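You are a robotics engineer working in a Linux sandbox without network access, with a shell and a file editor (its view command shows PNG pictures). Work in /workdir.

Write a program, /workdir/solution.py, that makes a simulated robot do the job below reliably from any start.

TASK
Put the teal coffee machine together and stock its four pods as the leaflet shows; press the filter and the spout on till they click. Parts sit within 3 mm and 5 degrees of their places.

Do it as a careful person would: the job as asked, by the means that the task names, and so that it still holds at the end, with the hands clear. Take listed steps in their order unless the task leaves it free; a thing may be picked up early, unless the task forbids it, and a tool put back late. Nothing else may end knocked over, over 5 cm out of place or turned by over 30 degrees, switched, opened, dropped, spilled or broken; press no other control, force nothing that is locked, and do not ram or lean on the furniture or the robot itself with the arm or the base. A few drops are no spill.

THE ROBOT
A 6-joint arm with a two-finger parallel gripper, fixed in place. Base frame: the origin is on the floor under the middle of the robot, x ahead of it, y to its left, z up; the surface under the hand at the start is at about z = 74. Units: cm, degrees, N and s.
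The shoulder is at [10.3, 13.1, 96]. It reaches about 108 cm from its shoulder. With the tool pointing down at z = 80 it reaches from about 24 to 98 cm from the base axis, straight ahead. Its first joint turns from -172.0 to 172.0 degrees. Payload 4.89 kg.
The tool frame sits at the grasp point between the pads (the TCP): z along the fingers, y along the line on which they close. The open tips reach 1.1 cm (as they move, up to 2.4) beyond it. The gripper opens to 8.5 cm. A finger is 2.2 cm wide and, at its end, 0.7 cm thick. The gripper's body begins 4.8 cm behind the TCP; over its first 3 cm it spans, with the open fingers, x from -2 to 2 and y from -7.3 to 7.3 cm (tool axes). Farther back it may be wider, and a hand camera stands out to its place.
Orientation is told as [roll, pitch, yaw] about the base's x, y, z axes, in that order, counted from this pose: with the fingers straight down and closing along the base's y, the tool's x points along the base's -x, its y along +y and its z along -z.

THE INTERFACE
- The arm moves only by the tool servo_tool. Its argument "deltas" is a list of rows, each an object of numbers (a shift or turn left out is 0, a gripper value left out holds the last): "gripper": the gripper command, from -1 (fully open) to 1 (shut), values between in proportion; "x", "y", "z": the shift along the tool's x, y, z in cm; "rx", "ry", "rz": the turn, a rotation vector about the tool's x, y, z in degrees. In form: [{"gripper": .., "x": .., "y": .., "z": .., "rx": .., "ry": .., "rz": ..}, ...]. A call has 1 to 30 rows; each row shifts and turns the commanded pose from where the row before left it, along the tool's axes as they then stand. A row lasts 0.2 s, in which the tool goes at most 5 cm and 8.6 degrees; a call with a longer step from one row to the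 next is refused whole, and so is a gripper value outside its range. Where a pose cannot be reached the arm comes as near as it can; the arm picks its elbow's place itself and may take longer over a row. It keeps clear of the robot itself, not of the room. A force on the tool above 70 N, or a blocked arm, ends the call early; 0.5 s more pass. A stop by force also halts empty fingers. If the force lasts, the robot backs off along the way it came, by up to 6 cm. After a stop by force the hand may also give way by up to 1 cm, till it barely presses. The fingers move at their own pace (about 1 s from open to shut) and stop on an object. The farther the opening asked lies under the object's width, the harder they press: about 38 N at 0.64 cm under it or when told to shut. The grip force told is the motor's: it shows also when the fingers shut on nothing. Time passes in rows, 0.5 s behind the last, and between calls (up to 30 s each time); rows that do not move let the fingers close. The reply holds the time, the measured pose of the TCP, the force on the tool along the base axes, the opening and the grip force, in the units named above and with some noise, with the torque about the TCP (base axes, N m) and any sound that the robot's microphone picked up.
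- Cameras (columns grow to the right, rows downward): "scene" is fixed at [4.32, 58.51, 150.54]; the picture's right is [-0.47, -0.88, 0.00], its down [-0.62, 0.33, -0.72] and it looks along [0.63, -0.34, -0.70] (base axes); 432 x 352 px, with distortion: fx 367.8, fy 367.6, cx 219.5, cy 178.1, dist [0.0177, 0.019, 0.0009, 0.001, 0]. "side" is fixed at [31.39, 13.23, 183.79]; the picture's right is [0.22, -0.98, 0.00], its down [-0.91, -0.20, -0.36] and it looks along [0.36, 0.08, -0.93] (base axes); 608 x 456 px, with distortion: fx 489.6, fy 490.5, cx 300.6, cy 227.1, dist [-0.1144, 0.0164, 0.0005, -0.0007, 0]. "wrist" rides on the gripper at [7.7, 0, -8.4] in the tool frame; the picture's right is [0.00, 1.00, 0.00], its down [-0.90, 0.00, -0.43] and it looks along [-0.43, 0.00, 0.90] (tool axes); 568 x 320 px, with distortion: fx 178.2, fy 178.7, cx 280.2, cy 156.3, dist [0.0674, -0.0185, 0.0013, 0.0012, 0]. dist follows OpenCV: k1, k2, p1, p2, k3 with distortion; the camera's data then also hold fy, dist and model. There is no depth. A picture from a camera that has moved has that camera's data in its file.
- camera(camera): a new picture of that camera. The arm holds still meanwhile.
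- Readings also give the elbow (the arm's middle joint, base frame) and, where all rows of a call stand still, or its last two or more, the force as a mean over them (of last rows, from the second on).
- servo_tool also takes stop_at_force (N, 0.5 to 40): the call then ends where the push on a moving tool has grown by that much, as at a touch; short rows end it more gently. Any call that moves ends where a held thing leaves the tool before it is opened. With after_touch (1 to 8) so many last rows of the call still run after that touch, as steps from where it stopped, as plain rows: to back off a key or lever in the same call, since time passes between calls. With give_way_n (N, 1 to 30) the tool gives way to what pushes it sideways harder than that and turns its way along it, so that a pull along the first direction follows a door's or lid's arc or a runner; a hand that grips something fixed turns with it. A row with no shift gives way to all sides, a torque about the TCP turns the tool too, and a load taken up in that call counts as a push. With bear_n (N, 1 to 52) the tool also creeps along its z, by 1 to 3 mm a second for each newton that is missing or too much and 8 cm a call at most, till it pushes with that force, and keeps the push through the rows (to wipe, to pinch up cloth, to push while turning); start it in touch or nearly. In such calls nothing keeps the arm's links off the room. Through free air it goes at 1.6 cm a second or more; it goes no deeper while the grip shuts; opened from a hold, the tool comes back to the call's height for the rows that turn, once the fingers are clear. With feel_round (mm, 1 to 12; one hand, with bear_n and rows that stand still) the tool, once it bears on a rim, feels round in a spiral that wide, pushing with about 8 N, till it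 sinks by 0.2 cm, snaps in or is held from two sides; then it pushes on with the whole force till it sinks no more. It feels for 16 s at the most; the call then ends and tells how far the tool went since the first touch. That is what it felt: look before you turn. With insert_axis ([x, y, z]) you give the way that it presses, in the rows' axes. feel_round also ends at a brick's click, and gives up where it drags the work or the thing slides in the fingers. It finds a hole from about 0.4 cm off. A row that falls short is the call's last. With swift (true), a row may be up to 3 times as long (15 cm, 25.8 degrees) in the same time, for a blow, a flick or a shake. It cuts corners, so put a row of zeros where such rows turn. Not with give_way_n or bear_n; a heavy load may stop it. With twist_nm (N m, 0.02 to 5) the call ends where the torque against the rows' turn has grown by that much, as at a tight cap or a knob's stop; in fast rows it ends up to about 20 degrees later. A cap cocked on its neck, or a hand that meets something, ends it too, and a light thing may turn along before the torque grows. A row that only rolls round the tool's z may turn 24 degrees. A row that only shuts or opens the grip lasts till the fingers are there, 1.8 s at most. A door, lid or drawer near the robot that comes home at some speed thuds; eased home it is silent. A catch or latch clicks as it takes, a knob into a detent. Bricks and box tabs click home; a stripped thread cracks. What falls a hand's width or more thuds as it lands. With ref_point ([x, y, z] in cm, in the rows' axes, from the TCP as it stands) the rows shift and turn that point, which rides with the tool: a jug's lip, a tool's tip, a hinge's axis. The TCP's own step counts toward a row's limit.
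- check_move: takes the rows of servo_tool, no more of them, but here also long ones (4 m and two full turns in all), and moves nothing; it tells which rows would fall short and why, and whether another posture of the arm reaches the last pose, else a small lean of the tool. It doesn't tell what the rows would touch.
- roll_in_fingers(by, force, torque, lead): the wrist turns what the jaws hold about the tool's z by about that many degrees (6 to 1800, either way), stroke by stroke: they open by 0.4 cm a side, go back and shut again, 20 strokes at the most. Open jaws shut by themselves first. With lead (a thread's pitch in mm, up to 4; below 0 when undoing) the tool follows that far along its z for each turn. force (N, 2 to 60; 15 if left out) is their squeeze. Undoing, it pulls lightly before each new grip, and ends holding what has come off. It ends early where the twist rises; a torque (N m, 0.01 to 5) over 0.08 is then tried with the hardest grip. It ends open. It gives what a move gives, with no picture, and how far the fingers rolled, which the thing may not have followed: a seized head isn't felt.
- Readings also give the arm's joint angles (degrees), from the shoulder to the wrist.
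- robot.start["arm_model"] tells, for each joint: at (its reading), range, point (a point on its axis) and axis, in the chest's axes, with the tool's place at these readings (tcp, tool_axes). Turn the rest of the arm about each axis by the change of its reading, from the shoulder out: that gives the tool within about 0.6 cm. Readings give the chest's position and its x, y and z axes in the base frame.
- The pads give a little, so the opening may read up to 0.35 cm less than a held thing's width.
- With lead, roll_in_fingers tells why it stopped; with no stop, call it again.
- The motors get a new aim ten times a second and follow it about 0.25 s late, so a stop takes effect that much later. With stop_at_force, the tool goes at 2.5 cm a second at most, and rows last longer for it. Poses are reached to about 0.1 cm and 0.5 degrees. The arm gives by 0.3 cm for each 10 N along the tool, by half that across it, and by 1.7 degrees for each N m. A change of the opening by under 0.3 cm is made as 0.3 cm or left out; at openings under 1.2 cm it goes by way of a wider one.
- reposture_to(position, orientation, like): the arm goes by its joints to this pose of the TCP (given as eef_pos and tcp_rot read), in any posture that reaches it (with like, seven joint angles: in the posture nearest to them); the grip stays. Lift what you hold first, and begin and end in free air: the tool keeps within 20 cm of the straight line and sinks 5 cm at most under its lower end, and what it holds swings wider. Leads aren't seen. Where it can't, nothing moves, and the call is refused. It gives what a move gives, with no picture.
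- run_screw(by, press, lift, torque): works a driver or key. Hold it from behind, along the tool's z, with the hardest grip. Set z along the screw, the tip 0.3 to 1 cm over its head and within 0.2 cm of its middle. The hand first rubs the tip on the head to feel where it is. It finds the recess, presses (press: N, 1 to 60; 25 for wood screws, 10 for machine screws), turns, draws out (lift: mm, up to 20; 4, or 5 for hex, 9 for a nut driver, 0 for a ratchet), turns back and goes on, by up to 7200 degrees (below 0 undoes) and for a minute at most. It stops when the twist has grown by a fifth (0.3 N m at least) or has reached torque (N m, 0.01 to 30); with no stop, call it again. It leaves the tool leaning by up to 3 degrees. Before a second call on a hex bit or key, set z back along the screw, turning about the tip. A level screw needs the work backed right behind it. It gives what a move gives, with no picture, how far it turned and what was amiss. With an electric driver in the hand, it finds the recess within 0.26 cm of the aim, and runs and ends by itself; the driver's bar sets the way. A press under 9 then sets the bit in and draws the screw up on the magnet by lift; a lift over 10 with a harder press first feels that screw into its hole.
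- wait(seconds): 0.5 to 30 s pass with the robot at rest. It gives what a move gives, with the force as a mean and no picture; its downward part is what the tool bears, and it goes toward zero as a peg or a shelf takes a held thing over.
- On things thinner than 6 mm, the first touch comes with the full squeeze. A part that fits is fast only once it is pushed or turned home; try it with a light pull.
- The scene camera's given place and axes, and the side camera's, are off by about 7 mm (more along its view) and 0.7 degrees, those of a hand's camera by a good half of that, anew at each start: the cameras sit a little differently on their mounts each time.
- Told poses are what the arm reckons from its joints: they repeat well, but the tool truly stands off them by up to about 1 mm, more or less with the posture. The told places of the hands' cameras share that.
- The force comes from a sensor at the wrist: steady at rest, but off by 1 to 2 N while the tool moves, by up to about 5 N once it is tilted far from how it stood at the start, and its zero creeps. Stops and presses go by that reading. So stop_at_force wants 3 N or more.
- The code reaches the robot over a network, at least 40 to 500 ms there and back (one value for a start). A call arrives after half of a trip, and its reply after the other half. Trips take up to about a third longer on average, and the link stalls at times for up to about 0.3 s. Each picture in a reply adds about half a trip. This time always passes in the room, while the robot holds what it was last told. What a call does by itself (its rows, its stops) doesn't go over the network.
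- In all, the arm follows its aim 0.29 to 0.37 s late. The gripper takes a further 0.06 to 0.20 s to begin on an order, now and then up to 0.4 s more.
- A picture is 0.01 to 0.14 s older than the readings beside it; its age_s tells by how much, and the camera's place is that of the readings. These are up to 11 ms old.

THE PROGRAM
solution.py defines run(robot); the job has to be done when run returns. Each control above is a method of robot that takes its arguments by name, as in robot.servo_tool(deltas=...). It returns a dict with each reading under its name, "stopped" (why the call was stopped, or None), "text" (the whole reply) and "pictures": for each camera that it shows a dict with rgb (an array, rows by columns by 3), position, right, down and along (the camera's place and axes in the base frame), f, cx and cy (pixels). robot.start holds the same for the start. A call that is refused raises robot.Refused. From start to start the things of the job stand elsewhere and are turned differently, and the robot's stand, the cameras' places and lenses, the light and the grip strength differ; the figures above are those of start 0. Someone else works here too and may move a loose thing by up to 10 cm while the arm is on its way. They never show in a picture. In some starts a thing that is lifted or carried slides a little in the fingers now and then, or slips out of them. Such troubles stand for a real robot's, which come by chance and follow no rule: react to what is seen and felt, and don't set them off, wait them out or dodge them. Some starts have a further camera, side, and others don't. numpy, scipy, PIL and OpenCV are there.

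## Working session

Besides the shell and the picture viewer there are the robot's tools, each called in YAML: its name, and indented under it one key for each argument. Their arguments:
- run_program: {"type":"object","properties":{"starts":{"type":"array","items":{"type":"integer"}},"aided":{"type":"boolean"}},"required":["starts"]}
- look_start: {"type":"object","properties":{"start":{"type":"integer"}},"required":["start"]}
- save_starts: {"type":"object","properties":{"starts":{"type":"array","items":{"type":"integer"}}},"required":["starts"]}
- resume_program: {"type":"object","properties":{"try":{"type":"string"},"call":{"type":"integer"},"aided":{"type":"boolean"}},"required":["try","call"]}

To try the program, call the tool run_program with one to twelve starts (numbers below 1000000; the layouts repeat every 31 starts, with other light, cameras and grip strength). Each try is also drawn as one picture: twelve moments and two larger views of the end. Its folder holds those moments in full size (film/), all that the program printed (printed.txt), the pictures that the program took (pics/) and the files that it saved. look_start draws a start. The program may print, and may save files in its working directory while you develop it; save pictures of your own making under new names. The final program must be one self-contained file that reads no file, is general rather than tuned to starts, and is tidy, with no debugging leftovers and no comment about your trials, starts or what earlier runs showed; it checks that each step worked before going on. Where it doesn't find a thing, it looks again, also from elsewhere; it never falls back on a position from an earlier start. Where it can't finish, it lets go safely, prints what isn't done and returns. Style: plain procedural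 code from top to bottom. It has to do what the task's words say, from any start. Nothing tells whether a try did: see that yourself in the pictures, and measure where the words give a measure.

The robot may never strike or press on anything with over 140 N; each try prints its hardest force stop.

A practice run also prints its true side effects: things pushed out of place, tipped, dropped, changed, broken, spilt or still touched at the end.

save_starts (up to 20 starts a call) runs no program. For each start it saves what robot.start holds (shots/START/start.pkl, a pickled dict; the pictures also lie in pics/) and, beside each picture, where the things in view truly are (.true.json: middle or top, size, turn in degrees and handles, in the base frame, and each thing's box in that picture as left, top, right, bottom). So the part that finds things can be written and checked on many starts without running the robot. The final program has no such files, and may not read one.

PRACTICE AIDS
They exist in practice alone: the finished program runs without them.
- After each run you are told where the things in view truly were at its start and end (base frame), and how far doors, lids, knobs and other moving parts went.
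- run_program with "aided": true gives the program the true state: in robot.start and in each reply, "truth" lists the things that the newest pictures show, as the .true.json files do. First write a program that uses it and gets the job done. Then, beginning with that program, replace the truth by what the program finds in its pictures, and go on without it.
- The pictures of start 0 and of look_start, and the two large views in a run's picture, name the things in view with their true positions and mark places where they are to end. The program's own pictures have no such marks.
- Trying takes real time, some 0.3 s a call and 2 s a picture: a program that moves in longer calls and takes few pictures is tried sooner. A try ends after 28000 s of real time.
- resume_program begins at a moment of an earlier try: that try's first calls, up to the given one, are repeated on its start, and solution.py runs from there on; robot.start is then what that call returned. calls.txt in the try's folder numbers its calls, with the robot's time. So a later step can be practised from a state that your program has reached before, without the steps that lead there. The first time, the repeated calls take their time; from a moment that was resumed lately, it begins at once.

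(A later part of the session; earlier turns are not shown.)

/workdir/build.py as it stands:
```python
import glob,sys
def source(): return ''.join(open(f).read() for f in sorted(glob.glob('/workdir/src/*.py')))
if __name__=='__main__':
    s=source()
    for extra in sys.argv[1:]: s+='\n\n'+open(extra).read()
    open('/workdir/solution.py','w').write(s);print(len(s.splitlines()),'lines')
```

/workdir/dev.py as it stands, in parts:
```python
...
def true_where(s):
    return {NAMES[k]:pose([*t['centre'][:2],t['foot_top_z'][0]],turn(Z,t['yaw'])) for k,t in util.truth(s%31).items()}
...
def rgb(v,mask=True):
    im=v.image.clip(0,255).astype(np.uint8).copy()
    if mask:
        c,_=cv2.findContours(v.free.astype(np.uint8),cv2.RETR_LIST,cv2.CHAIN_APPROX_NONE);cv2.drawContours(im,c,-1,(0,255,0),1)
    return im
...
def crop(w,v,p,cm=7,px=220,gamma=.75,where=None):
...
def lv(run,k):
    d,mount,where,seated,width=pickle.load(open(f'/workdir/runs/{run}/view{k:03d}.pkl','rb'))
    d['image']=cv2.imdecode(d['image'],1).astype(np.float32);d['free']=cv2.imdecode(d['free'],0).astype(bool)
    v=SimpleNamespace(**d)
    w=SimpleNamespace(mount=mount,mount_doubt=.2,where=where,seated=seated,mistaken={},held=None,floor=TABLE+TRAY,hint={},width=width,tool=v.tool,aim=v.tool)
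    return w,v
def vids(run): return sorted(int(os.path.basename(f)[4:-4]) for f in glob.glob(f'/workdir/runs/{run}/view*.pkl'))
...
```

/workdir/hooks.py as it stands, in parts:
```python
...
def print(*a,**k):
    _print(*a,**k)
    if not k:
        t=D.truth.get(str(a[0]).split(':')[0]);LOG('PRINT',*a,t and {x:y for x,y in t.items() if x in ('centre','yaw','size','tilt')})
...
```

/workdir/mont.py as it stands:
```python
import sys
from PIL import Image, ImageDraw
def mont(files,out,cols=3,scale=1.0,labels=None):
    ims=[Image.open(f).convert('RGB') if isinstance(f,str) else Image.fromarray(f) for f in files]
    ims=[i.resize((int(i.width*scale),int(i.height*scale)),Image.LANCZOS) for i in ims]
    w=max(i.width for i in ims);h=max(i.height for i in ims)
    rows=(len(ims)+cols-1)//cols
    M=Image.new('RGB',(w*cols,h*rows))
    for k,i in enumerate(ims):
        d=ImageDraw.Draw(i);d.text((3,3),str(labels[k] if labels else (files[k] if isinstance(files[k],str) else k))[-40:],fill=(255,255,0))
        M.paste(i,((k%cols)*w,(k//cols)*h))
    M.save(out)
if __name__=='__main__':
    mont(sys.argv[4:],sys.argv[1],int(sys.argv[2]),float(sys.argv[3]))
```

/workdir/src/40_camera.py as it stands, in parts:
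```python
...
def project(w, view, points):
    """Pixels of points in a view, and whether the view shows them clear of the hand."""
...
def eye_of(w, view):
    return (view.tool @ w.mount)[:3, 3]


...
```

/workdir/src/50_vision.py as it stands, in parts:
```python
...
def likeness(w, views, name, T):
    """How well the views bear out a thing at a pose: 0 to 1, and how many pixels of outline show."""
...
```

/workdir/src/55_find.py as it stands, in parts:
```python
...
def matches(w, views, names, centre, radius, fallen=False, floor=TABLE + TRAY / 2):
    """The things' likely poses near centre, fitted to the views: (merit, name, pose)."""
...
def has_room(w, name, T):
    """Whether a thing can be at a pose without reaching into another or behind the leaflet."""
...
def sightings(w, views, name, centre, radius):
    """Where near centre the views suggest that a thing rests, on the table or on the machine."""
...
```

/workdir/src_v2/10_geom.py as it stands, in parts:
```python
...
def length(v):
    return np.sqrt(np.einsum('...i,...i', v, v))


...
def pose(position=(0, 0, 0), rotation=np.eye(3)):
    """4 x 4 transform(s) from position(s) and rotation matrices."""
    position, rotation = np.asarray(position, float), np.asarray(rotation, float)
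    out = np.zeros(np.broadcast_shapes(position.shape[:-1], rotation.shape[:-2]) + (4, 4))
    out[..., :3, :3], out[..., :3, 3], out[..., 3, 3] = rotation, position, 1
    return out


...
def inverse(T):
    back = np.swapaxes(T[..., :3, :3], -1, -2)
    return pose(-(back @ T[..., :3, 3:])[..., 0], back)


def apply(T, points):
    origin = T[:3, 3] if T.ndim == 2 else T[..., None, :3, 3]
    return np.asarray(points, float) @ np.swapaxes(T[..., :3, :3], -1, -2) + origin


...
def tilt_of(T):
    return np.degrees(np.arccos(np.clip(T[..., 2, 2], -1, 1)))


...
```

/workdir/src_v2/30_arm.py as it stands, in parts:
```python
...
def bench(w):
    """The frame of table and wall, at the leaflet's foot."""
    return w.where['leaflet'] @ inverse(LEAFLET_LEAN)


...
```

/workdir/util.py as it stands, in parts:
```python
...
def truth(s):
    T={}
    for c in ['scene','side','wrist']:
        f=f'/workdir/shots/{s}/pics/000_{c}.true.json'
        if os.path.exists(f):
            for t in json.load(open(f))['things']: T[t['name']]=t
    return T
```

```bash
cd /workdir && ls runs/016_start330 runs/016_start330/pics; cat runs/016_start330/printed.txt runs/016_start330/calls.txt runs/016_start330/log.txt; cat dev.py; cat summ.py; ls shots | wc -l
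```

```text
runs/016_start330:
calls.txt
film
film.png
log.txt
pics
printed.txt
solution.py

runs/016_start330/pics:
000_scene.json
000_scene.png
000_side.json
000_side.png
000_wrist.json
000_wrist.png
Giving up: the machine and its leaflet were not both found
Not done: drip tray, jug, pod box, float, whisk, cup grid, round lid, box lid, tank, filter, tank lid, brew unit, hood, spout, red pod, green pod, purple pod, gold pod
1 1.6 s servo_tool
[0] PRINT Giving up: the machine and its leaflet were not both found None
[1] PRINT Not done: drip tray, jug, pod box, float, whisk, cup grid, round lid, box lid, tank, filter, tank lid, brew unit, hood, spout, red pod, green pod, purple pod, gold pod None
[1] END None real 2 cpu 1
import pickle,sys,time,glob,json,os
sys.path.insert(0,'/workdir')
from build import source
exec(compile(source(),'prog','exec'))
from mont import mont
import util
NAMES={'teal coffee machine':'machine','drip tray':'drip tray','red float':'float','cup grid':'cup grid','grey pod box':'pod box','grey box lid':'box lid','frother jug':'jug','frother whisk':'whisk','round frother lid':'round lid','clear water tank':'tank','black tank lid':'tank lid','brew unit':'brew unit','teal machine hood':'hood','gold coffee pod':'gold pod','purple coffee pod':'purple pod','green coffee pod':'green pod'}
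def true_where(s):
    return {NAMES[k]:pose([*t['centre'][:2],t['foot_top_z'][0]],turn(Z,t['yaw'])) for k,t in util.truth(s%31).items()}
def load_views(path):
    mount,log=pickle.load(open(path,'rb'))
    w=SimpleNamespace(mount=mount,mount_doubt=.5,where={},held=None,floor=TABLE+TRAY,seated={},hint={})
    V=[]
    for p,w.tool,w.width in log: V.append(view_from(w,p))
    w.aim=w.tool
    return w,V
def rgb(v,mask=True):
    im=v.image.clip(0,255).astype(np.uint8).copy()
    if mask:
        c,_=cv2.findContours(v.free.astype(np.uint8),cv2.RETR_LIST,cv2.CHAIN_APPROX_NONE);cv2.drawContours(im,c,-1,(0,255,0),1)
    return im
def shot_view(s,c):
    p=util.load_pic(f'/workdir/shots/{s}/pics/000_{c}')
    T=pose(p['position'],Rotation.from_matrix(np.array([p['right'],p['down'],p['along']]).T).as_matrix())
    w=SimpleNamespace(mount=np.eye(4),tool=T,width=8.5,mount_doubt=.5,where={},held=None,floor=TABLE+TRAY,seated={},hint={})
    if c=='wrist':
        w.mount=pose([7.68,0,-8.46],np.array([[0,1,0],[-.9028,0,-.4301],[-.4301,0,.9028]]).T);w.tool=T@inverse(w.mount)
        return w,view_from(w,p)
    w.mount=pose([0,0,100]);w.tool=T@inverse(w.mount)
    return w,view_from(w,p)
SHOTS=sorted(int(os.path.basename(d)) for d in glob.glob('/workdir/shots/*'))
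def draw(w,v,where,im=None,scale=1,col=(255,255,0)):
    im=cv2.resize(rgb(v,False),None,fx=scale,fy=scale,interpolation=cv2.INTER_CUBIC) if im is None else im
    for n,T in where.items():
        p=edge_profiles(w,v,n,T,1)
        if p is None: continue
        for u in (project(w,v,p.points)[0]+.5)*scale-.5: cv2.circle(im,tuple(int(q*16) for q in u),9,col,-1,cv2.LINE_AA,4)
    return im
def yaw_of(T): return np.degrees(np.arctan2(T[1,0],T[0,0]))
np.set_printoptions(suppress=True,linewidth=220,precision=2)
def crop(w,v,p,cm=7,px=220,gamma=.75,where=None):
    u=project(w,v,np.array([p]))[0][0];size=cm*v.lens[0,0]/apply(inverse(v.tool@w.mount),p)[2];k=px/2/size
    A=np.array([[k,0,px/2-k*u[0]],[0,k,px/2-k*u[1]]],float)
    im=cv2.warpAffine((255*(v.image.clip(0,255)/255)**gamma).astype(np.uint8),A,(px,px),flags=cv2.INTER_CUBIC)
    for n,T in (where or {}).items():
        e=edge_profiles(w,v,n,T,1)
        if e:
            for q in project(w,v,e.points)[0]@A[:,:2].T+A[:,2]: cv2.circle(im,tuple(int(a*16) for a in q),10,(255,255,0),-1,cv2.LINE_AA,4)
    return im
def lv(run,k):
    d,mount,where,seated,width=pickle.load(open(f'/workdir/runs/{run}/view{k:03d}.pkl','rb'))
    d['image']=cv2.imdecode(d['image'],1).astype(np.float32);d['free']=cv2.imdecode(d['free'],0).astype(bool)
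    v=SimpleNamespace(**d)
    w=SimpleNamespace(mount=mount,mount_doubt=.2,where=where,seated=seated,mistaken={},held=None,floor=TABLE+TRAY,hint={},width=width,tool=v.tool,aim=v.tool)
    return w,v
def vids(run): return sorted(int(os.path.basename(f)[4:-4]) for f in glob.glob(f'/workdir/runs/{run}/view*.pkl'))
def lstate(run,k):
    w=SimpleNamespace(**pickle.load(open(f'/workdir/runs/{run}/state{k:03d}.pkl','rb')))
    if w.held: w.held=SimpleNamespace(**w.held)
    return w
import re,sys,glob,numpy as np
run=sys.argv[1]
num=lambda s:[float(x) for x in re.findall(r'-?\d+\.?\d*(?:e-?\d+)?',s)]
for f in sorted(glob.glob(f'/workdir/runs/{run}_*/log.txt')):
    L=open(f).read().splitlines();part='';out=[]
    for l in L:
        c=l.split(']')[0]+']'
        if '=====' in l: part=l.split('=====')[1].split('clock')[0].strip()
        elif '  hold' in l:
            e=num(l.split('[')[2])
            if np.linalg.norm(e[:3])>.3 or np.linalg.norm(e[3:])>2.5: out.append(f'{c}{part}: slid {np.round(e,1)[[0,2,4]]} '+l.split('] [')[-1])
            elif 'err' in l and np.linalg.norm(num(l.split('err')[1])[:3])>.3: out.append(f'{c}{part}: hold err '+l.split('] [')[-1])
        elif 'stop_at=12' in l or 'feel_ro' in l or ('stop_at=28' in l and 'snap' not in l): out.append(f'{c}{part}: '+re.sub(r' M \[.*?\] w \S+','',l.split(']',1)[1].strip())[:110])
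        elif 'sits' in l:
            t=num(l.split('seat')[1])
            if 'False' in l or (t and np.linalg.norm(t)>.25): out.append(f'{c}{part}: '+l.split(']',1)[1].strip())
        elif 'machine False' in l or 'Traceback' in l or 'Error' in l or 'END' in l and 0: out.append(f'{c}{part}: '+l.split(']',1)[1].strip()[:100])
        elif 'search ->' in l: out.append(c+l.split(']',1)[1].strip()[:100])
        elif 'heard' in l and 'snap' not in l and 'KEYS' not in l: out.append(f'{c}{part}: '+l.split('|')[1][:100])
    print('##',f.split('/')[-2],L[-1].split(']')[-1]);print('\n'.join(out[:int(sys.argv[2]) if len(sys.argv)>2 else 14]))
51
```

```bash
cd /workdir && cat runs/016_start338/log.txt | head -40; ls runs/016_start338 | head -80 | tr '\n' ' '
```

```text
[30]   search float [69.07  6.11 74.  ] {}
[91]   search -> float False [0. 0. 0.] tilt 0.0 None
[91] PRINT Giving up: the float was not found None
[92] PRINT Not done: drip tray, jug, pod box, float, whisk, cup grid, round lid, box lid, tank, filter, tank lid, brew unit, hood, spout, red pod, green pod, purple pod, gold pod None
[92] END [] real 239 cpu 28
calls.txt film film.png log.txt pics printed.txt solution.py view002.pkl view004.pkl view006.pkl view008.pkl view010.pkl view012.pkl view014.pkl view016.pkl view018.pkl view020.pkl view022.pkl view024.pkl view026.pkl view028.pkl view030.pkl view033.pkl view035.pkl view037.pkl view039.pkl view041.pkl view043.pkl view045.pkl view047.pkl view049.pkl view051.pkl view053.pkl view055.pkl view057.pkl view059.pkl view061.pkl view063.pkl view065.pkl view067.pkl view069.pkl view071.pkl view073.pkl view075.pkl view077.pkl view079.pkl view081.pkl view083.pkl view085.pkl view087.pkl view089.pkl view091.pkl 
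```

```bash
cd /workdir && cat runs/016_start330/pics/000_wrist.json; echo; python3 - <<'E'
import pickle,glob,numpy as np
for d in sorted(glob.glob('shots/*/start.pkl'),key=lambda d:int(d.split('/')[1])):
    s=pickle.load(open(d,'rb'))
    print(d.split('/')[1],s['eef_pos'],s['tcp_rot'],[v for k,v in s.items() if 'joint' in k and 'angle' in k],s.get('chest position',s.get('chest_position')))
print(s.keys())
E
```

```text
{"position": [25.62, 30.39, 114.39], "right": [0.0001, 1.0, -0.0022], "down": [0.9024, 0.0008, 0.4309], "along": [0.4309, -0.0022, -0.9024], "f": 178.2, "cx": 280.2, "cy": 156.3, "fy": 178.7, "dist": [0.0674, -0.0185, 0.0013, 0.0012, 0], "model": "radial", "age_s": 0.121}
0 [56.02, -2.42, 103.51] [0.0, 0.0, 0.0] [[-18.3, 0.7, 0.0, 105.2, 106.0, 90.0, -18.3]] [0.01, -0.0, 96.0]
1 [48.59, 33.2, 109.18] [0.0, 0.0, 0.2] [[23.6, 4.6, 0.0, 92.7, 97.3, 90.0, 23.4]] [0.01, -0.0, 96.0]
2 [24.02, 39.07, 108.76] [-0.2, -0.2, 0.5] [[47.3, -10.9, 0.0, 107.9, 97.1, 90.3, 46.7]] [0.0, 0.0, 95.99]
3 [53.63, 16.25, 101.87] [0.2, 0.1, 0.1] [[3.3, 1.8, 0.0, 106.6, 108.4, 89.8, 3.3]] [-0.0, 0.0, 96.0]
4 [50.12, 7.78, 111.93] [0.0, 0.0, 0.0] [[-7.5, -8.7, 0.0, 101.5, 92.8, 90.0, -7.4]] [-0.03, 0.01, 96.01]
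5 [38.28, 30.42, 109.88] [-0.1, 0.1, 0.0] [[25.7, -9.0, 0.0, 104.7, 95.6, 90.0, 25.7]] [0.01, -0.01, 95.99]
6 [56.03, -1.12, 103.49] [0.0, 0.0, 0.0] [[-16.8, 0.7, 0.0, 105.3, 106.0, 90.0, -16.8]] [0.01, 0.0, 95.99]
7 [46.4, -35.68, 110.12] [0.0, 0.1, 0.0] [[-55.8, 4.4, 0.0, 91.5, 95.8, 90.0, -55.8]] [0.01, 0.0, 95.99]
8 [39.98, 31.45, 110.36] [0.0, 0.0, 0.0] [[26.0, -6.3, 0.0, 101.7, 95.4, 90.0, 25.9]] [-0.01, -0.01, 96.0]
9 [44.43, -10.93, 102.81] [0.0, 0.0, 0.0] [[-35.5, -13.9, 0.0, 119.1, 105.2, 90.0, -35.5]] [-0.0, 0.02, 95.99]
10 [50.57, -10.9, 102.83] [0.0, 0.0, 0.0] [[-30.7, -4.9, 0.0, 111.7, 106.8, 90.0, -30.7]] [-0.0, 0.01, 95.99]
11 [43.19, -35.9, 112.27] [0.0, 0.0, 0.1] [[-59.0, 1.0, 0.0, 92.0, 93.0, 90.0, -59.1]] [0.01, 0.01, 95.99]
12 [56.33, -19.7, 105.72] [0.0, 0.0, 0.0] [[-35.7, 5.5, 0.0, 96.8, 102.3, 90.0, -35.7]] [-0.0, -0.01, 96.01]
13 [31.18, -56.04, 102.43] [0.0, 0.0, 0.1] [[-78.4, 16.5, 0.0, 88.5, 105.0, 90.1, -78.4]] [-0.01, 0.02, 96.01]
14 [45.15, -9.77, 105.21] [0.0, 0.0, 0.0] [[-33.4, -14.1, 0.0, 115.6, 101.5, 90.0, -33.4]] [0.0, 0.0, 96.02]
15 [60.82, 6.84, 108.76] [0.0, -0.1, 0.0] [[-6.9, 6.4, 0.0, 91.4, 97.8, 90.0, -6.9]] [0.01, -0.01, 96.0]
16 [50.56, -12.92, 108.67] [-0.1, 0.0, 0.1] [[-33.0, -6.0, 0.0, 103.9, 98.0, 90.0, -33.0]] [0.01, -0.01, 95.98]
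17 [59.7, -3.74, 107.74] [0.0, 0.0, -0.1] [[-18.4, 4.7, 0.0, 94.7, 99.4, 90.0, -18.3]] [0.0, 0.0, 96.0]
18 [58.01, 19.55, 106.99] [-0.1, 0.0, -0.1] [[6.7, 7.3, 0.0, 93.0, 100.2, 90.1, 6.8]] [-0.01, -0.01, 96.01]
19 [50.47, 35.94, 110.11] [0.0, -0.1, 0.0] [[25.4, 8.8, 0.0, 86.5, 95.5, 90.0, 25.4]] [-0.01, 0.02, 95.99]
20 [55.98, 2.29, 102.21] [0.0, 0.0, -0.1] [[-12.9, 1.3, 0.0, 106.7, 108.0, 90.0, -12.8]] [0.02, -0.0, 95.99]
21 [19.47, 39.54, 108.36] [0.1, 0.0, 0.0] [[52.4, -12.7, 0.0, 109.9, 97.2, 89.9, 52.4]] [-0.01, -0.01, 95.98]
22 [52.44, 20.86, 110.43] [0.0, 0.0, 0.0] [[8.9, 0.2, 0.0, 95.5, 95.6, 90.0, 8.9]] [0.01, -0.01, 95.99]
23 [51.14, -20.9, 106.26] [0.0, 0.0, -0.1] [[-40.5, -0.6, 0.0, 102.4, 101.8, 90.0, -40.4]] [0.0, -0.0, 95.99]
24 [52.17, 20.53, 105.38] [0.0, 0.0, 0.0] [[8.6, 0.7, 0.0, 102.4, 103.2, 90.0, 8.6]] [0.0, 0.02, 95.99]
25 [43.89, 31.49, 108.21] [-0.1, 0.0, 0.0] [[24.0, -1.8, 0.0, 100.7, 98.9, 90.1, 24.0]] [-0.01, -0.0, 96.02]
26 [27.97, 45.78, 110.6] [0.0, 0.0, 0.0] [[49.1, -0.1, 0.0, 95.5, 95.4, 90.0, 49.1]] [0.0, 0.0, 96.0]
27 [52.74, -24.1, 104.29] [-0.1, 0.1, 0.1] [[-42.0, 3.9, 0.0, 100.7, 104.6, 90.1, -42.1]] [-0.01, 0.01, 95.99]
28 [55.17, -10.13, 109.67] [0.0, 0.1, 0.1] [[-27.1, -0.7, 0.0, 97.4, 96.7, 90.0, -27.2]] [-0.02, -0.0, 96.01]
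29 [53.38, -23.14, 106.88] [-0.1, 0.0, 0.0] [[-40.7, 3.4, 0.0, 97.5, 100.9, 90.1, -40.7]] [0.01, 0.01, 96.0]
30 [51.76, 17.42, 111.01] [0.0, 0.0, 0.0] [[5.0, -2.7, 0.0, 97.4, 94.8, 90.0, 4.9]] [0.01, 0.01, 96.0]
31 [48.46, 15.8, 110.11] [0.0, -0.1, 0.0] [[3.2, -7.8, 0.0, 103.4, 95.6, 90.0, 3.2]] [-0.01, 0.01, 96.0]
32 [57.43, -27.91, 103.86] [0.0, 0.0, 0.0] [[-41.7, 12.1, 0.0, 91.9, 104.0, 90.0, -41.7]] [0.01, -0.01, 96.0]
33 [55.06, -10.55, 109.24] [0.0, 0.0, 0.0] [[-27.6, -0.7, 0.0, 98.1, 97.4, 90.0, -27.6]] [-0.0, -0.0, 96.01]
34 [48.75, -6.21, 102.33] [0.0, 0.0, 0.0] [[-26.3, -8.7, 0.0, 115.7, 107.0, 90.0, -26.3]] [-0.0, 0.02, 95.99]
35 [26.0, 49.32, 102.62] [0.0, 0.0, 0.0] [[53.3, 5.4, 0.0, 101.6, 107.0, 90.0, 53.4]] [-0.02, -0.01, 95.99]
36 [48.32, 21.49, 110.74] [0.0, 0.0, 0.0] [[10.5, -4.8, 0.0, 99.8, 95.0, 90.0, 10.5]] [-0.0, -0.01, 96.0]
37 [54.97, -32.35, 111.18] [0.1, 0.1, 0.1] [[-46.7, 10.9, 0.0, 82.5, 93.3, 90.0, -46.7]] [-0.01, -0.01, 96.01]
38 [31.66, -45.19, 102.4] [0.0, 0.0, 0.1] [[-75.4, 3.8, 0.0, 103.7, 107.5, 90.0, -75.5]] [0.01, 0.0, 96.01]
39 [36.6, 50.22, 105.94] [0.0, 0.0, 0.0] [[45.5, 11.9, 0.0, 89.0, 100.9, 90.0, 45.5]] [0.01, 0.01, 96.01]
40 [56.07, 0.91, 107.59] [0.0, -0.1, -0.1] [[-14.5, -0.6, 0.0, 100.4, 99.9, 90.0, -14.4]] [0.01, 0.02, 96.02]
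41 [52.64, 19.19, 102.34] [-0.1, 0.0, -0.2] [[7.0, 1.7, 0.0, 106.0, 107.7, 90.1, 7.2]] [-0.0, 0.02, 96.03]
45 [61.08, 7.47, 102.27] [0.0, 0.0, 0.0] [[-6.2, 8.8, 0.0, 98.3, 107.1, 90.0, -6.2]] [0.0, -0.01, 96.0]
52 [57.77, -4.55, 102.53] [0.0, 0.0, 0.0] [[-20.0, 3.8, 0.0, 103.5, 107.3, 90.0, -19.9]] [-0.0, 0.0, 95.99]
1000 [34.78, 42.92, 107.03] [0.0, 0.1, 0.1] [[41.1, 1.9, 0.0, 98.8, 100.6, 90.0, 41.0]] [-0.0, -0.0, 95.99]
1001 [30.94, 36.4, 110.61] [0.0, 0.0, -0.1] [[37.9, -9.5, 0.0, 104.1, 94.6, 90.0, 38.0]] [0.01, -0.0, 95.98]
1002 [57.41, -15.73, 106.52] [0.0, 0.0, 0.0] [[-31.4, 4.9, 0.0, 96.3, 101.2, 90.0, -31.5]] [0.0, -0.0, 96.01]
1003 [40.67, -45.07, 108.62] [0.0, 0.0, 0.2] [[-66.1, 8.7, 0.0, 88.9, 97.6, 90.0, -66.2]] [0.02, 0.0, 95.99]
50000 [29.37, -52.47, 102.57] [0.0, 0.1, 0.0] [[-79.5, 11.1, 0.0, 95.1, 106.2, 90.1, -79.5]] [-0.01, -0.02, 96.0]
50001 [32.68, 50.3, 110.71] [0.0, 0.0, 0.1] [[48.5, 8.5, 0.0, 86.1, 94.5, 90.0, 48.3]] [-0.01, -0.01, 96.01]
50002 [49.36, 10.71, 111.35] [0.0, 0.0, 0.0] [[-3.6, -8.9, 0.0, 102.4, 93.6, 90.0, -3.6]] [0.01, 0.0, 96.0]
dict_keys(['stopped', 'text', 'clock', 'eef_pos', 'tcp_rot', 'force', 'moment', 'gripper_width', 'finger_force', 'joint angles', 'elbow', 'chest position', 'chest axes', 'pictures', 'arm_model'])
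```

View /workdir/runs/016_start338/film.png

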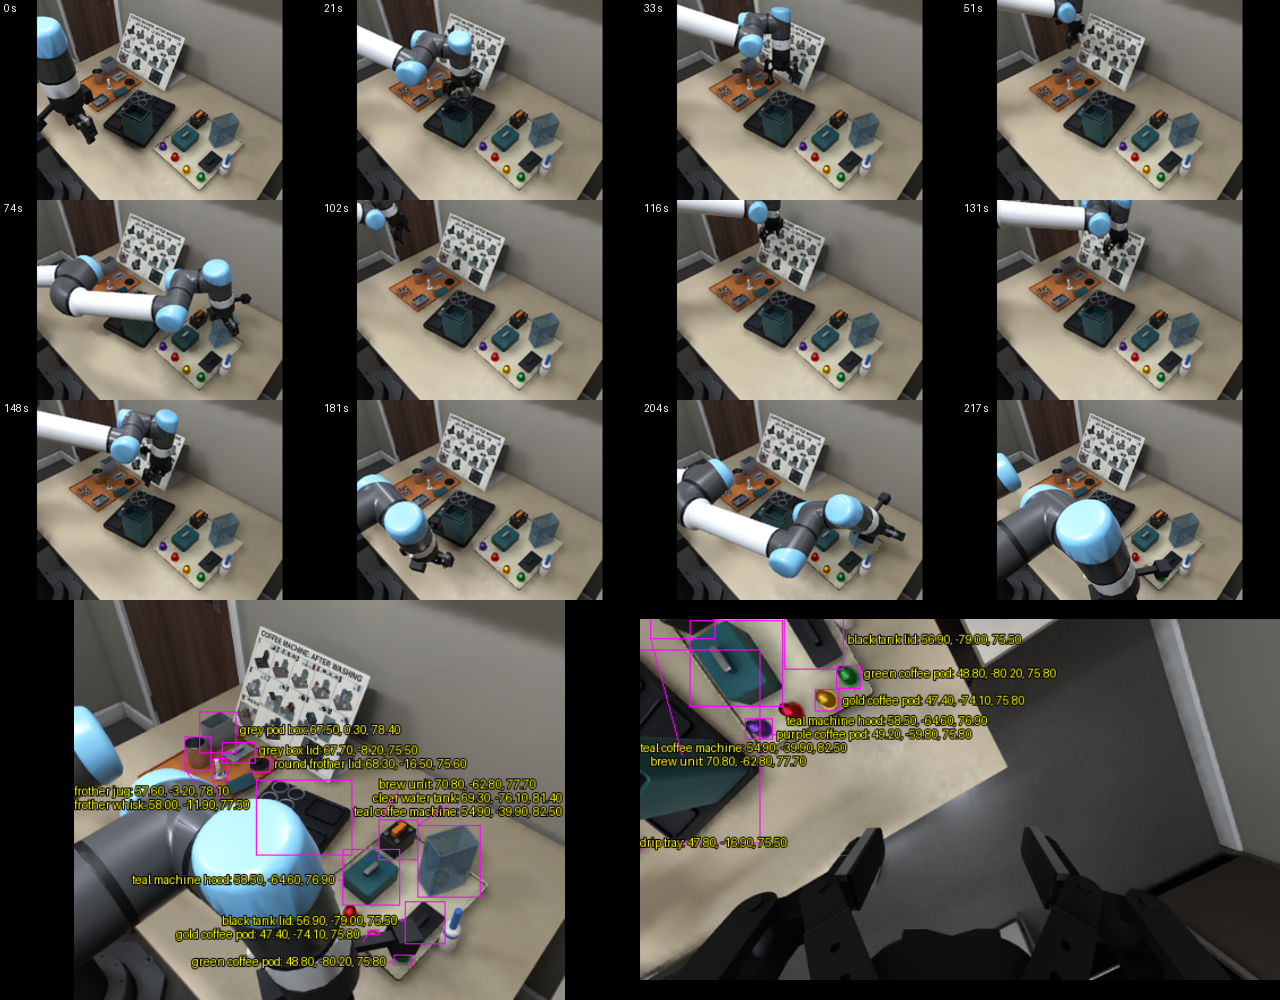

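```bash
cd /workdir && export OMP_NUM_THREADS=1 && cat > e40.py <<'E'
from dev import *
run='016_start338'
for k in vids(run)[:20]:
    w,v=lv(run,k)
    print(k,v.truth.get('float'))
print(true_where(28).keys())
print(true_where(28).get('float'))
E
python3 e40.py; cat vw.py
```

```text
2 {'name': 'red float', 'centre': [69.1, 6.1, 75.4], 'size': [1.6, 1.6, 2.8], 'yaw': -162.0, 'tilt': 0, 'foot_top_z': [74.0, 76.8]}
4 {'name': 'red float', 'centre': [69.1, 6.1, 75.4], 'size': [1.6, 1.6, 2.8], 'yaw': -162.0, 'tilt': 0, 'foot_top_z': [74.0, 76.8]}
6 {'name': 'red float', 'centre': [69.1, 6.1, 75.4], 'size': [1.6, 1.6, 2.8], 'yaw': -162.0, 'tilt': 0, 'foot_top_z': [74.0, 76.8]}
8 {'name': 'red float', 'centre': [69.1, 6.1, 75.4], 'size': [1.6, 1.6, 2.8], 'yaw': -162.0, 'tilt': 0, 'foot_top_z': [74.0, 76.8]}
10 {'name': 'red float', 'centre': [69.1, 6.1, 75.4], 'size': [1.6, 1.6, 2.8], 'yaw': -162.0, 'tilt': 0, 'foot_top_z': [74.0, 76.8]}
12 {'name': 'red float', 'centre': [69.1, 6.1, 75.4], 'size': [1.6, 1.6, 2.8], 'yaw': -162.0, 'tilt': 0, 'foot_top_z': [74.0, 76.8]}
14 {'name': 'red float', 'centre': [69.1, 6.1, 75.4], 'size': [1.6, 1.6, 2.8], 'yaw': -162.0, 'tilt': 0, 'foot_top_z': [74.0, 76.8]}
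16 {'name': 'red float', 'centre': [69.1, 6.1, 75.4], 'size': [1.6, 1.6, 2.8], 'yaw': -162.0, 'tilt': 0, 'foot_top_z': [74.0, 76.8]}
18 {'name': 'red float', 'centre': [69.1, 6.1, 75.4], 'size': [1.6, 1.6, 2.8], 'yaw': -162.0, 'tilt': 0, 'foot_top_z': [74.0, 76.8]}
20 {'name': 'red float', 'centre': [69.1, 6.1, 75.4], 'size': [1.6, 1.6, 2.8], 'yaw': -162.0, 'tilt': 0, 'foot_top_z': [74.0, 76.8]}
22 {'name': 'red float', 'centre': [69.1, 6.1, 75.4], 'size': [1.6, 1.6, 2.8], 'yaw': -162.0, 'tilt': 0, 'foot_top_z': [74.0, 76.8]}
24 {'name': 'red float', 'centre': [69.1, 6.1, 75.4], 'size': [1.6, 1.6, 2.8], 'yaw': -162.0, 'tilt': 0, 'foot_top_z': [74.0, 76.8]}
26 {'name': 'red float', 'centre': [69.1, 6.1, 75.4], 'size': [1.6, 1.6, 2.8], 'yaw': -162.0, 'tilt': 0, 'foot_top_z': [74.0, 76.8]}
28 {'name': 'red float', 'centre': [69.1, 6.1, 75.4], 'size': [1.6, 1.6, 2.8], 'yaw': -162.0, 'tilt': 0, 'foot_top_z': [74.0, 76.8]}
30 {'name': 'red float', 'centre': [69.1, 6.1, 75.4], 'size': [1.6, 1.6, 2.8], 'yaw': -162.0, 'tilt': 0, 'foot_top_z': [74.0, 76.8]}
33 {'name': 'red float', 'centre': [69.1, 6.1, 75.4], 'size': [1.6, 1.6, 2.8], 'yaw': -162.0, 'tilt': 0, 'foot_top_z': [74.0, 76.8]}
35 {'name': 'red float', 'centre': [69.1, 6.1, 75.4], 'size': [1.6, 1.6, 2.8], 'yaw': -162.0, 'tilt': 0, 'foot_top_z': [74.0, 76.8]}
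37 {'name': 'red float', 'centre': [69.1, 6.1, 75.4], 'size': [1.6, 1.6, 2.8], 'yaw': -162.0, 'tilt': 0, 'foot_top_z': [74.0, 76.8]}
39 {'name': 'red float', 'centre': [69.1, 6.1, 75.4], 'size': [1.6, 1.6, 2.8], 'yaw': -162.0, 'tilt': 0, 'foot_top_z': [74.0, 76.8]}
41 {'name': 'red float', 'centre': [69.1, 6.1, 75.4], 'size': [1.6, 1.6, 2.8], 'yaw': -162.0, 'tilt': 0, 'foot_top_z': [74.0, 76.8]}
dict_keys(['machine', 'drip tray', 'float', 'cup grid', 'pod box', 'box lid', 'jug', 'whisk', 'round lid', 'tank', 'tank lid', 'brew unit', 'hood', 'gold pod', 'purple pod', 'green pod'])
[[-0.95  0.31  0.   69.1 ]
 [-0.31 -0.95  0.    6.1 ]
 [ 0.    0.    1.   74.  ]
 [ 0.    0.    0.    1.  ]]
exec(open('/workdir/dev.py').read())
# usage: vw.py run name cm id id ...  (overlay = state after the last id)
run,name,cm=sys.argv[1:4];ids=list(map(int,sys.argv[4:]))
allv=vids(run)
if len(ids)==2 and ids[1]-ids[0]>3: ids=[i for i in allv if ids[0]<=i<=ids[1]]
nxt=[i for i in allv if i>ids[-1]];w=lv(run,nxt[0] if nxt else ids[-1])[0]
if name not in w.where: w=lv(run,ids[-1])[0]
ims=[]
for i in ids:
    _,v=lv(run,i);T=v.load.get(name,w.where.get(name))
    ims.append(crop(w,v,apply(T,MODELS[name].centre),float(cm),300,.7,{name:T}))
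mont(ims,'v/a.png',min(4,len(ims)),labels=[str(i) for i in ids])
```

```bash
cd /workdir && export OMP_NUM_THREADS=1 && cat > e40.py <<'E'
from dev import *
run='016_start338'
ims=[];lab=[]
T=pose([69.1,6.1,74])
for k in vids(run)[:26]:
    w,v=lv(run,k)
    if project(w,v,np.array([[69.1,6.1,75.4]]))[1][0] and length(eye_of(w,v)-T[:3,3])<50:
        ims.append(crop(w,v,np.array([69.1,6.1,75.4]),7,220,.8));lab.append(f'{k} d{length(eye_of(w,v)-T[:3,3]):.0f}')
mont(ims,'v/a.png',5,labels=lab)
w,_=lv(run,33)
print({n:T[:3,3] for n,T in w.where.items()})
V=[lv(run,k)[1] for k in (33,35)]
for it in sorted(sightings(w,V,'float',np.array([69.07,6.11,74]),18),key=lambda i:-i[0])[:6]: print(it[0],it[2][:3,3],tilt_of(it[2]),has_room(w,'float',it[2]),likeness(w,V,'float',it[2]))
V=[lv(run,k)[1] for k in (37,39,41)]
for it in sorted(sightings(w,V,'float',np.array([69.07,6.11,74]),5),key=lambda i:-i[0])[:6]: print(it[0],it[2][:3,3],tilt_of(it[2]),has_room(w,'float',it[2]),likeness(w,V,'float',it[2]))
E
python3 e40.py
```

```text
{'machine': array([ 54.83, -39.9 ,  73.95]), 'leaflet': array([ 83.9 , -15.2 ,  87.41]), 'red pod': array([ 48.73, -67.02,  74.39]), 'green pod': array([ 48.84, -80.19,  74.34]), 'tank lid': array([ 56.88, -79.03,  74.3 ]), 'purple pod': array([ 49.21, -59.79,  74.38]), 'round lid': array([ 68.33, -16.51,  74.31]), 'box lid': array([67.68, -8.21, 74.37]), 'pod box': array([67.55,  0.31, 74.29]), 'hood': array([ 58.46, -64.53,  74.38]), 'jug': array([57.56, -3.21, 74.32]), 'cup grid': array([46.19, -4.41, 74.38]), 'brew unit': array([ 70.78, -62.71,  74.34]), 'gold pod': array([ 47.47, -74.08,  74.42]), 'drip tray': array([ 47.82, -16.85,  74.27]), 'filter': array([ 56.97, -85.27,  73.95]), 'tank': array([ 69.23, -76.07,  74.38]), 'whisk': array([ 57.92, -11.91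,  74.32]), 'spout': array([ 59.49, -62.08,  74.62])}
0.41051401343040395 [69.01  6.14 74.11] 0.6971922607246241 True (np.float64(0.6776903760564905), np.float64(68.98588624021241))
0.2641956282249965 [69.    6.18 76.82] 179.27199056809474 True (np.float64(0.6739161060167123), np.float64(69.29058219550855))
0.1388238988061353 [70.52  4.86 74.94] 90.07726178362351 True (np.float64(0.4096145327093969), np.float64(91.20524308913824))
0.0 [79.57 -0.79 74.2 ] 8.103207011311657e-05 False (0.0, 0.0)
0.39962741745790065 [69.07  6.12 73.96] 0.41929383379610846 True (np.float64(0.6549226395129211), np.float64(99.17763782767378))
0.24912267452133072 [69.05  6.11 76.66] 179.6379842434607 True (np.float64(0.6260543270119205), np.float64(99.56175393919987))
0.07521569555678484 [71.1   6.36 75.  ] 89.90693724771468 True (np.float64(0.24171631928677792), np.float64(127.33714429624337))
```

View /workdir/v/a.png

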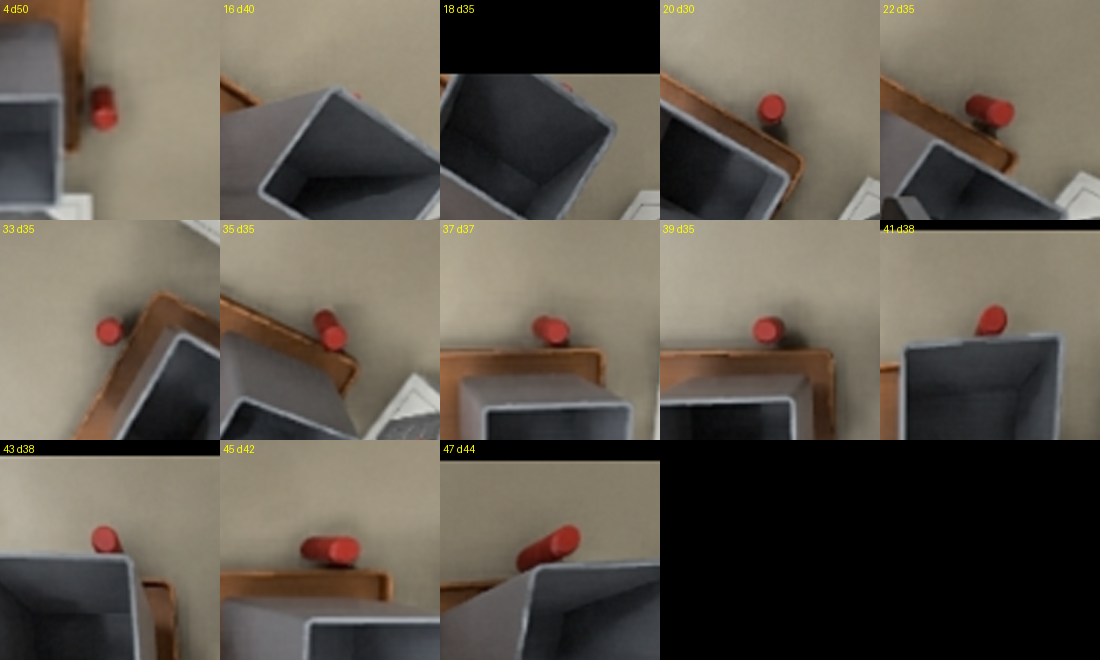

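```bash
cd /workdir && export OMP_NUM_THREADS=1 && cat e21.py; ls runs | tr '\n' ' '
```

```text
exec(open('/workdir/dev.py').read())
import re
for run in sys.argv[1:]:
    ids=vids(run);ids=ids[4:] if run[-3:] in ("316","317","321") else ids
    W=[lv(run,i) for i in ids[:15]];w=W[-1][0];V=[v for _,v in W];t=time.time()
    w.where={n:w.where[n] for n in ('machine','leaflet')};w.mount_doubt=.5
    middle=apply(w.where['machine'],4*Z);beside=apply(inverse(bench(w)),middle)[0];found=[]
    for side,tray in ((-1,V[7:11]),(1,V[11:15])):
        found+=matches(w,tray,list(STEPS),apply(bench(w),(beside+side*34,-18,0)),27)
    adopt(w,found,.11);out=[]
    for n in STEPS:
        r=sorted([a for a in found if a[1]==n],key=lambda a:-a[0])
        if n not in w.where: out.append(f'MISSING {n} {[round(a[0],2) for a in r[:2]]}');continue
        T=w.where[n];m=[a[0] for a in r if a[2] is T][0]
        tr=V[-1].truth.get(n) if hasattr(V[-1],'truth') else None
        d=length((apply(T,MODELS[n].centre)-tr['centre'])[:2]) if tr else 0
        alt=[a[0] for a in r if length(a[2][:2,3]-T[:2,3])>3 or abs(tilt_of(a[2])-tilt_of(T))>20]+[0]
        if m<.25 or d>.5 or alt[0]>.8*m or tilt_of(T)>4: out.append(f'{n} m{m:.2f} alt{alt[0]:.2f} d{d:.1f} tilt{tilt_of(T):.0f}')
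    print(run,round(time.time()-t),'; '.join(out),flush=True)
    if run[-3:] in ('315','321'):
        for n in ('whisk','float'):
            for a in sorted([a for a in found if a[1]==n],key=lambda a:-a[0])[:4]: print(n,round(a[0],2),a[2][:3,3],tilt_of(a[2]).round(),V[-1].truth[n]['centre'])
        print('filter',w.where.get('filter',np.eye(4))[:3,3])
003_start0 005_start3 005_start30 006_start0 007_start0 007_start6 008_start0 008_start6 009_start0 009_start1 009_start10 009_start11 009_start2 009_start3 009_start4 009_start5 009_start6 009_start7 009_start8 009_start9 010_start24 011_start117 011_start148 011_start24 011_start55 011_start86 012_start310 012_start311 012_start312 012_start313 012_start314 012_start315 012_start316 012_start317 012_start318 012_start319 012_start320 012_start321 013_start0 014_start311 014_start312 014_start313 014_start317 015_start313 015_start314 015_start317 015_start318 015_start319 015_start320 015_start322 015_start323 015_start324 015_start325 015_start326 015_start327 016_start328 016_start329 016_start330 016_start331 016_start332 016_start333 016_start334 016_start335 016_start336 016_start337 016_start338 016_start339 
```

```bash
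cd /workdir && export OMP_NUM_THREADS=1 && (python3 e21.py 016_start328 016_start329 016_start331 016_start332 016_start333 016_start334 016_start335 016_start336 016_start337 016_start338 016_start339 > /tmp/a.txt &  python3 e21.py 015_start313 015_start314 015_start318 015_start319 015_start320 015_start322 015_start323 015_start324 015_start325 015_start326 015_start327 > /tmp/b.txt; wait); cat /tmp/a.txt /tmp/b.txt
```

```text
016_start328 6 float m0.26 alt0.30 d0.1 tilt0; spout m0.55 alt0.27 d0.0 tilt12
016_start329 6 
016_start331 6 spout m0.29 alt0.24 d0.0 tilt77
016_start332 6 float m0.38 alt0.30 d0.0 tilt0
016_start333 6 
016_start334 6 drip tray m0.41 alt0.36 d0.0 tilt0
016_start335 6 
016_start336 6 float m0.33 alt0.33 d0.1 tilt0; green pod m0.17 alt0.08 d0.0 tilt0
016_start337 6 
016_start338 6 MISSING float [np.float64(0.32), np.float64(0.22)]; spout m0.16 alt0.22 d0.0 tilt74
016_start339 6 
015_start313 6 
015_start314 6 cup grid m0.43 alt0.09 d0.6 tilt0; spout m0.49 alt0.25 d0.0 tilt5
015_start318 6 spout m0.47 alt0.32 d0.0 tilt11
015_start319 6 drip tray m0.44 alt0.37 d0.1 tilt1
015_start320 6 float m0.33 alt0.28 d0.1 tilt0; spout m0.35 alt0.30 d0.0 tilt77
015_start322 6 
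015_start323 6 
015_start324 6 whisk m0.21 alt0.22 d0.2 tilt0; spout m0.26 alt0.29 d0.0 tilt7
015_start325 6 cup grid m0.42 alt0.18 d0.8 tilt0
015_start326 6 whisk m0.26 alt0.25 d0.0 tilt0
015_start327 6 spout m0.43 alt0.23 d0.0 tilt15
```

```bash
cd /workdir && export OMP_NUM_THREADS=1 && cat > e41.py <<'E'
exec(open('/workdir/dev.py').read())
run='016_start338'
ids=vids(run)
W=[lv(run,i) for i in ids[:15]];w=W[-1][0];V=[v for _,v in W]
w.where={n:w.where[n] for n in ('machine','leaflet')};w.mount_doubt=.5
middle=apply(w.where['machine'],4*Z);beside=apply(inverse(bench(w)),middle)[0];found=[]
for side,tray in ((-1,V[7:11]),(1,V[11:15])):
    c=apply(bench(w),(beside+side*34,-18,0));print(c)
    found+=matches(w,tray,['spout','float'],c,27)
for a in sorted(found,key=lambda a:-a[0]): print(a[1],round(a[0],2),a[2][:3,3],tilt_of(a[2]).round())
im=[rgb(v,False) for v in V[7:11]]
mont(im,'v/a.png',2)
E
python3 e41.py
```

```text
[59.1  -6.05 74.04]
[ 57.04 -74.02  74.43]
float 0.32 [ 48.73 -67.48  74.11] 0.0
float 0.22 [ 48.74 -67.5   76.84] 180.0
spout 0.22 [ 59.36 -66.72  76.16] 5.0
spout 0.2 [ 55.45 -64.41  75.94] 4.0
spout 0.18 [ 59.06 -67.17  74.38] 10.0
spout 0.18 [ 61.52 -64.78  75.93] 3.0
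spout 0.16 [ 54.84 -64.3   75.03] 9.0
spout 0.16 [ 58.83 -18.43  76.02] 74.0
spout 0.15 [ 58.88 -19.9   74.95] 11.0
spout 0.15 [ 59.3  -62.12  74.81] 11.0
float 0.14 [ 47.39 -66.59  75.08] 90.0
spout 0.11 [ 58.74 -19.47  75.42] 1.0
float 0.09 [69.08  6.06 74.04] 0.0
spout 0.09 [ 58.32 -21.53  75.71] 76.0
spout 0.07 [ 57.12 -19.52  74.8 ] 9.0
spout 0.04 [ 81.27 -12.76  74.84] 10.0
float 0.04 [ 47.37 -74.57  74.02] 0.0
float 0.03 [ 48.77 -80.7   74.16] 0.0
```

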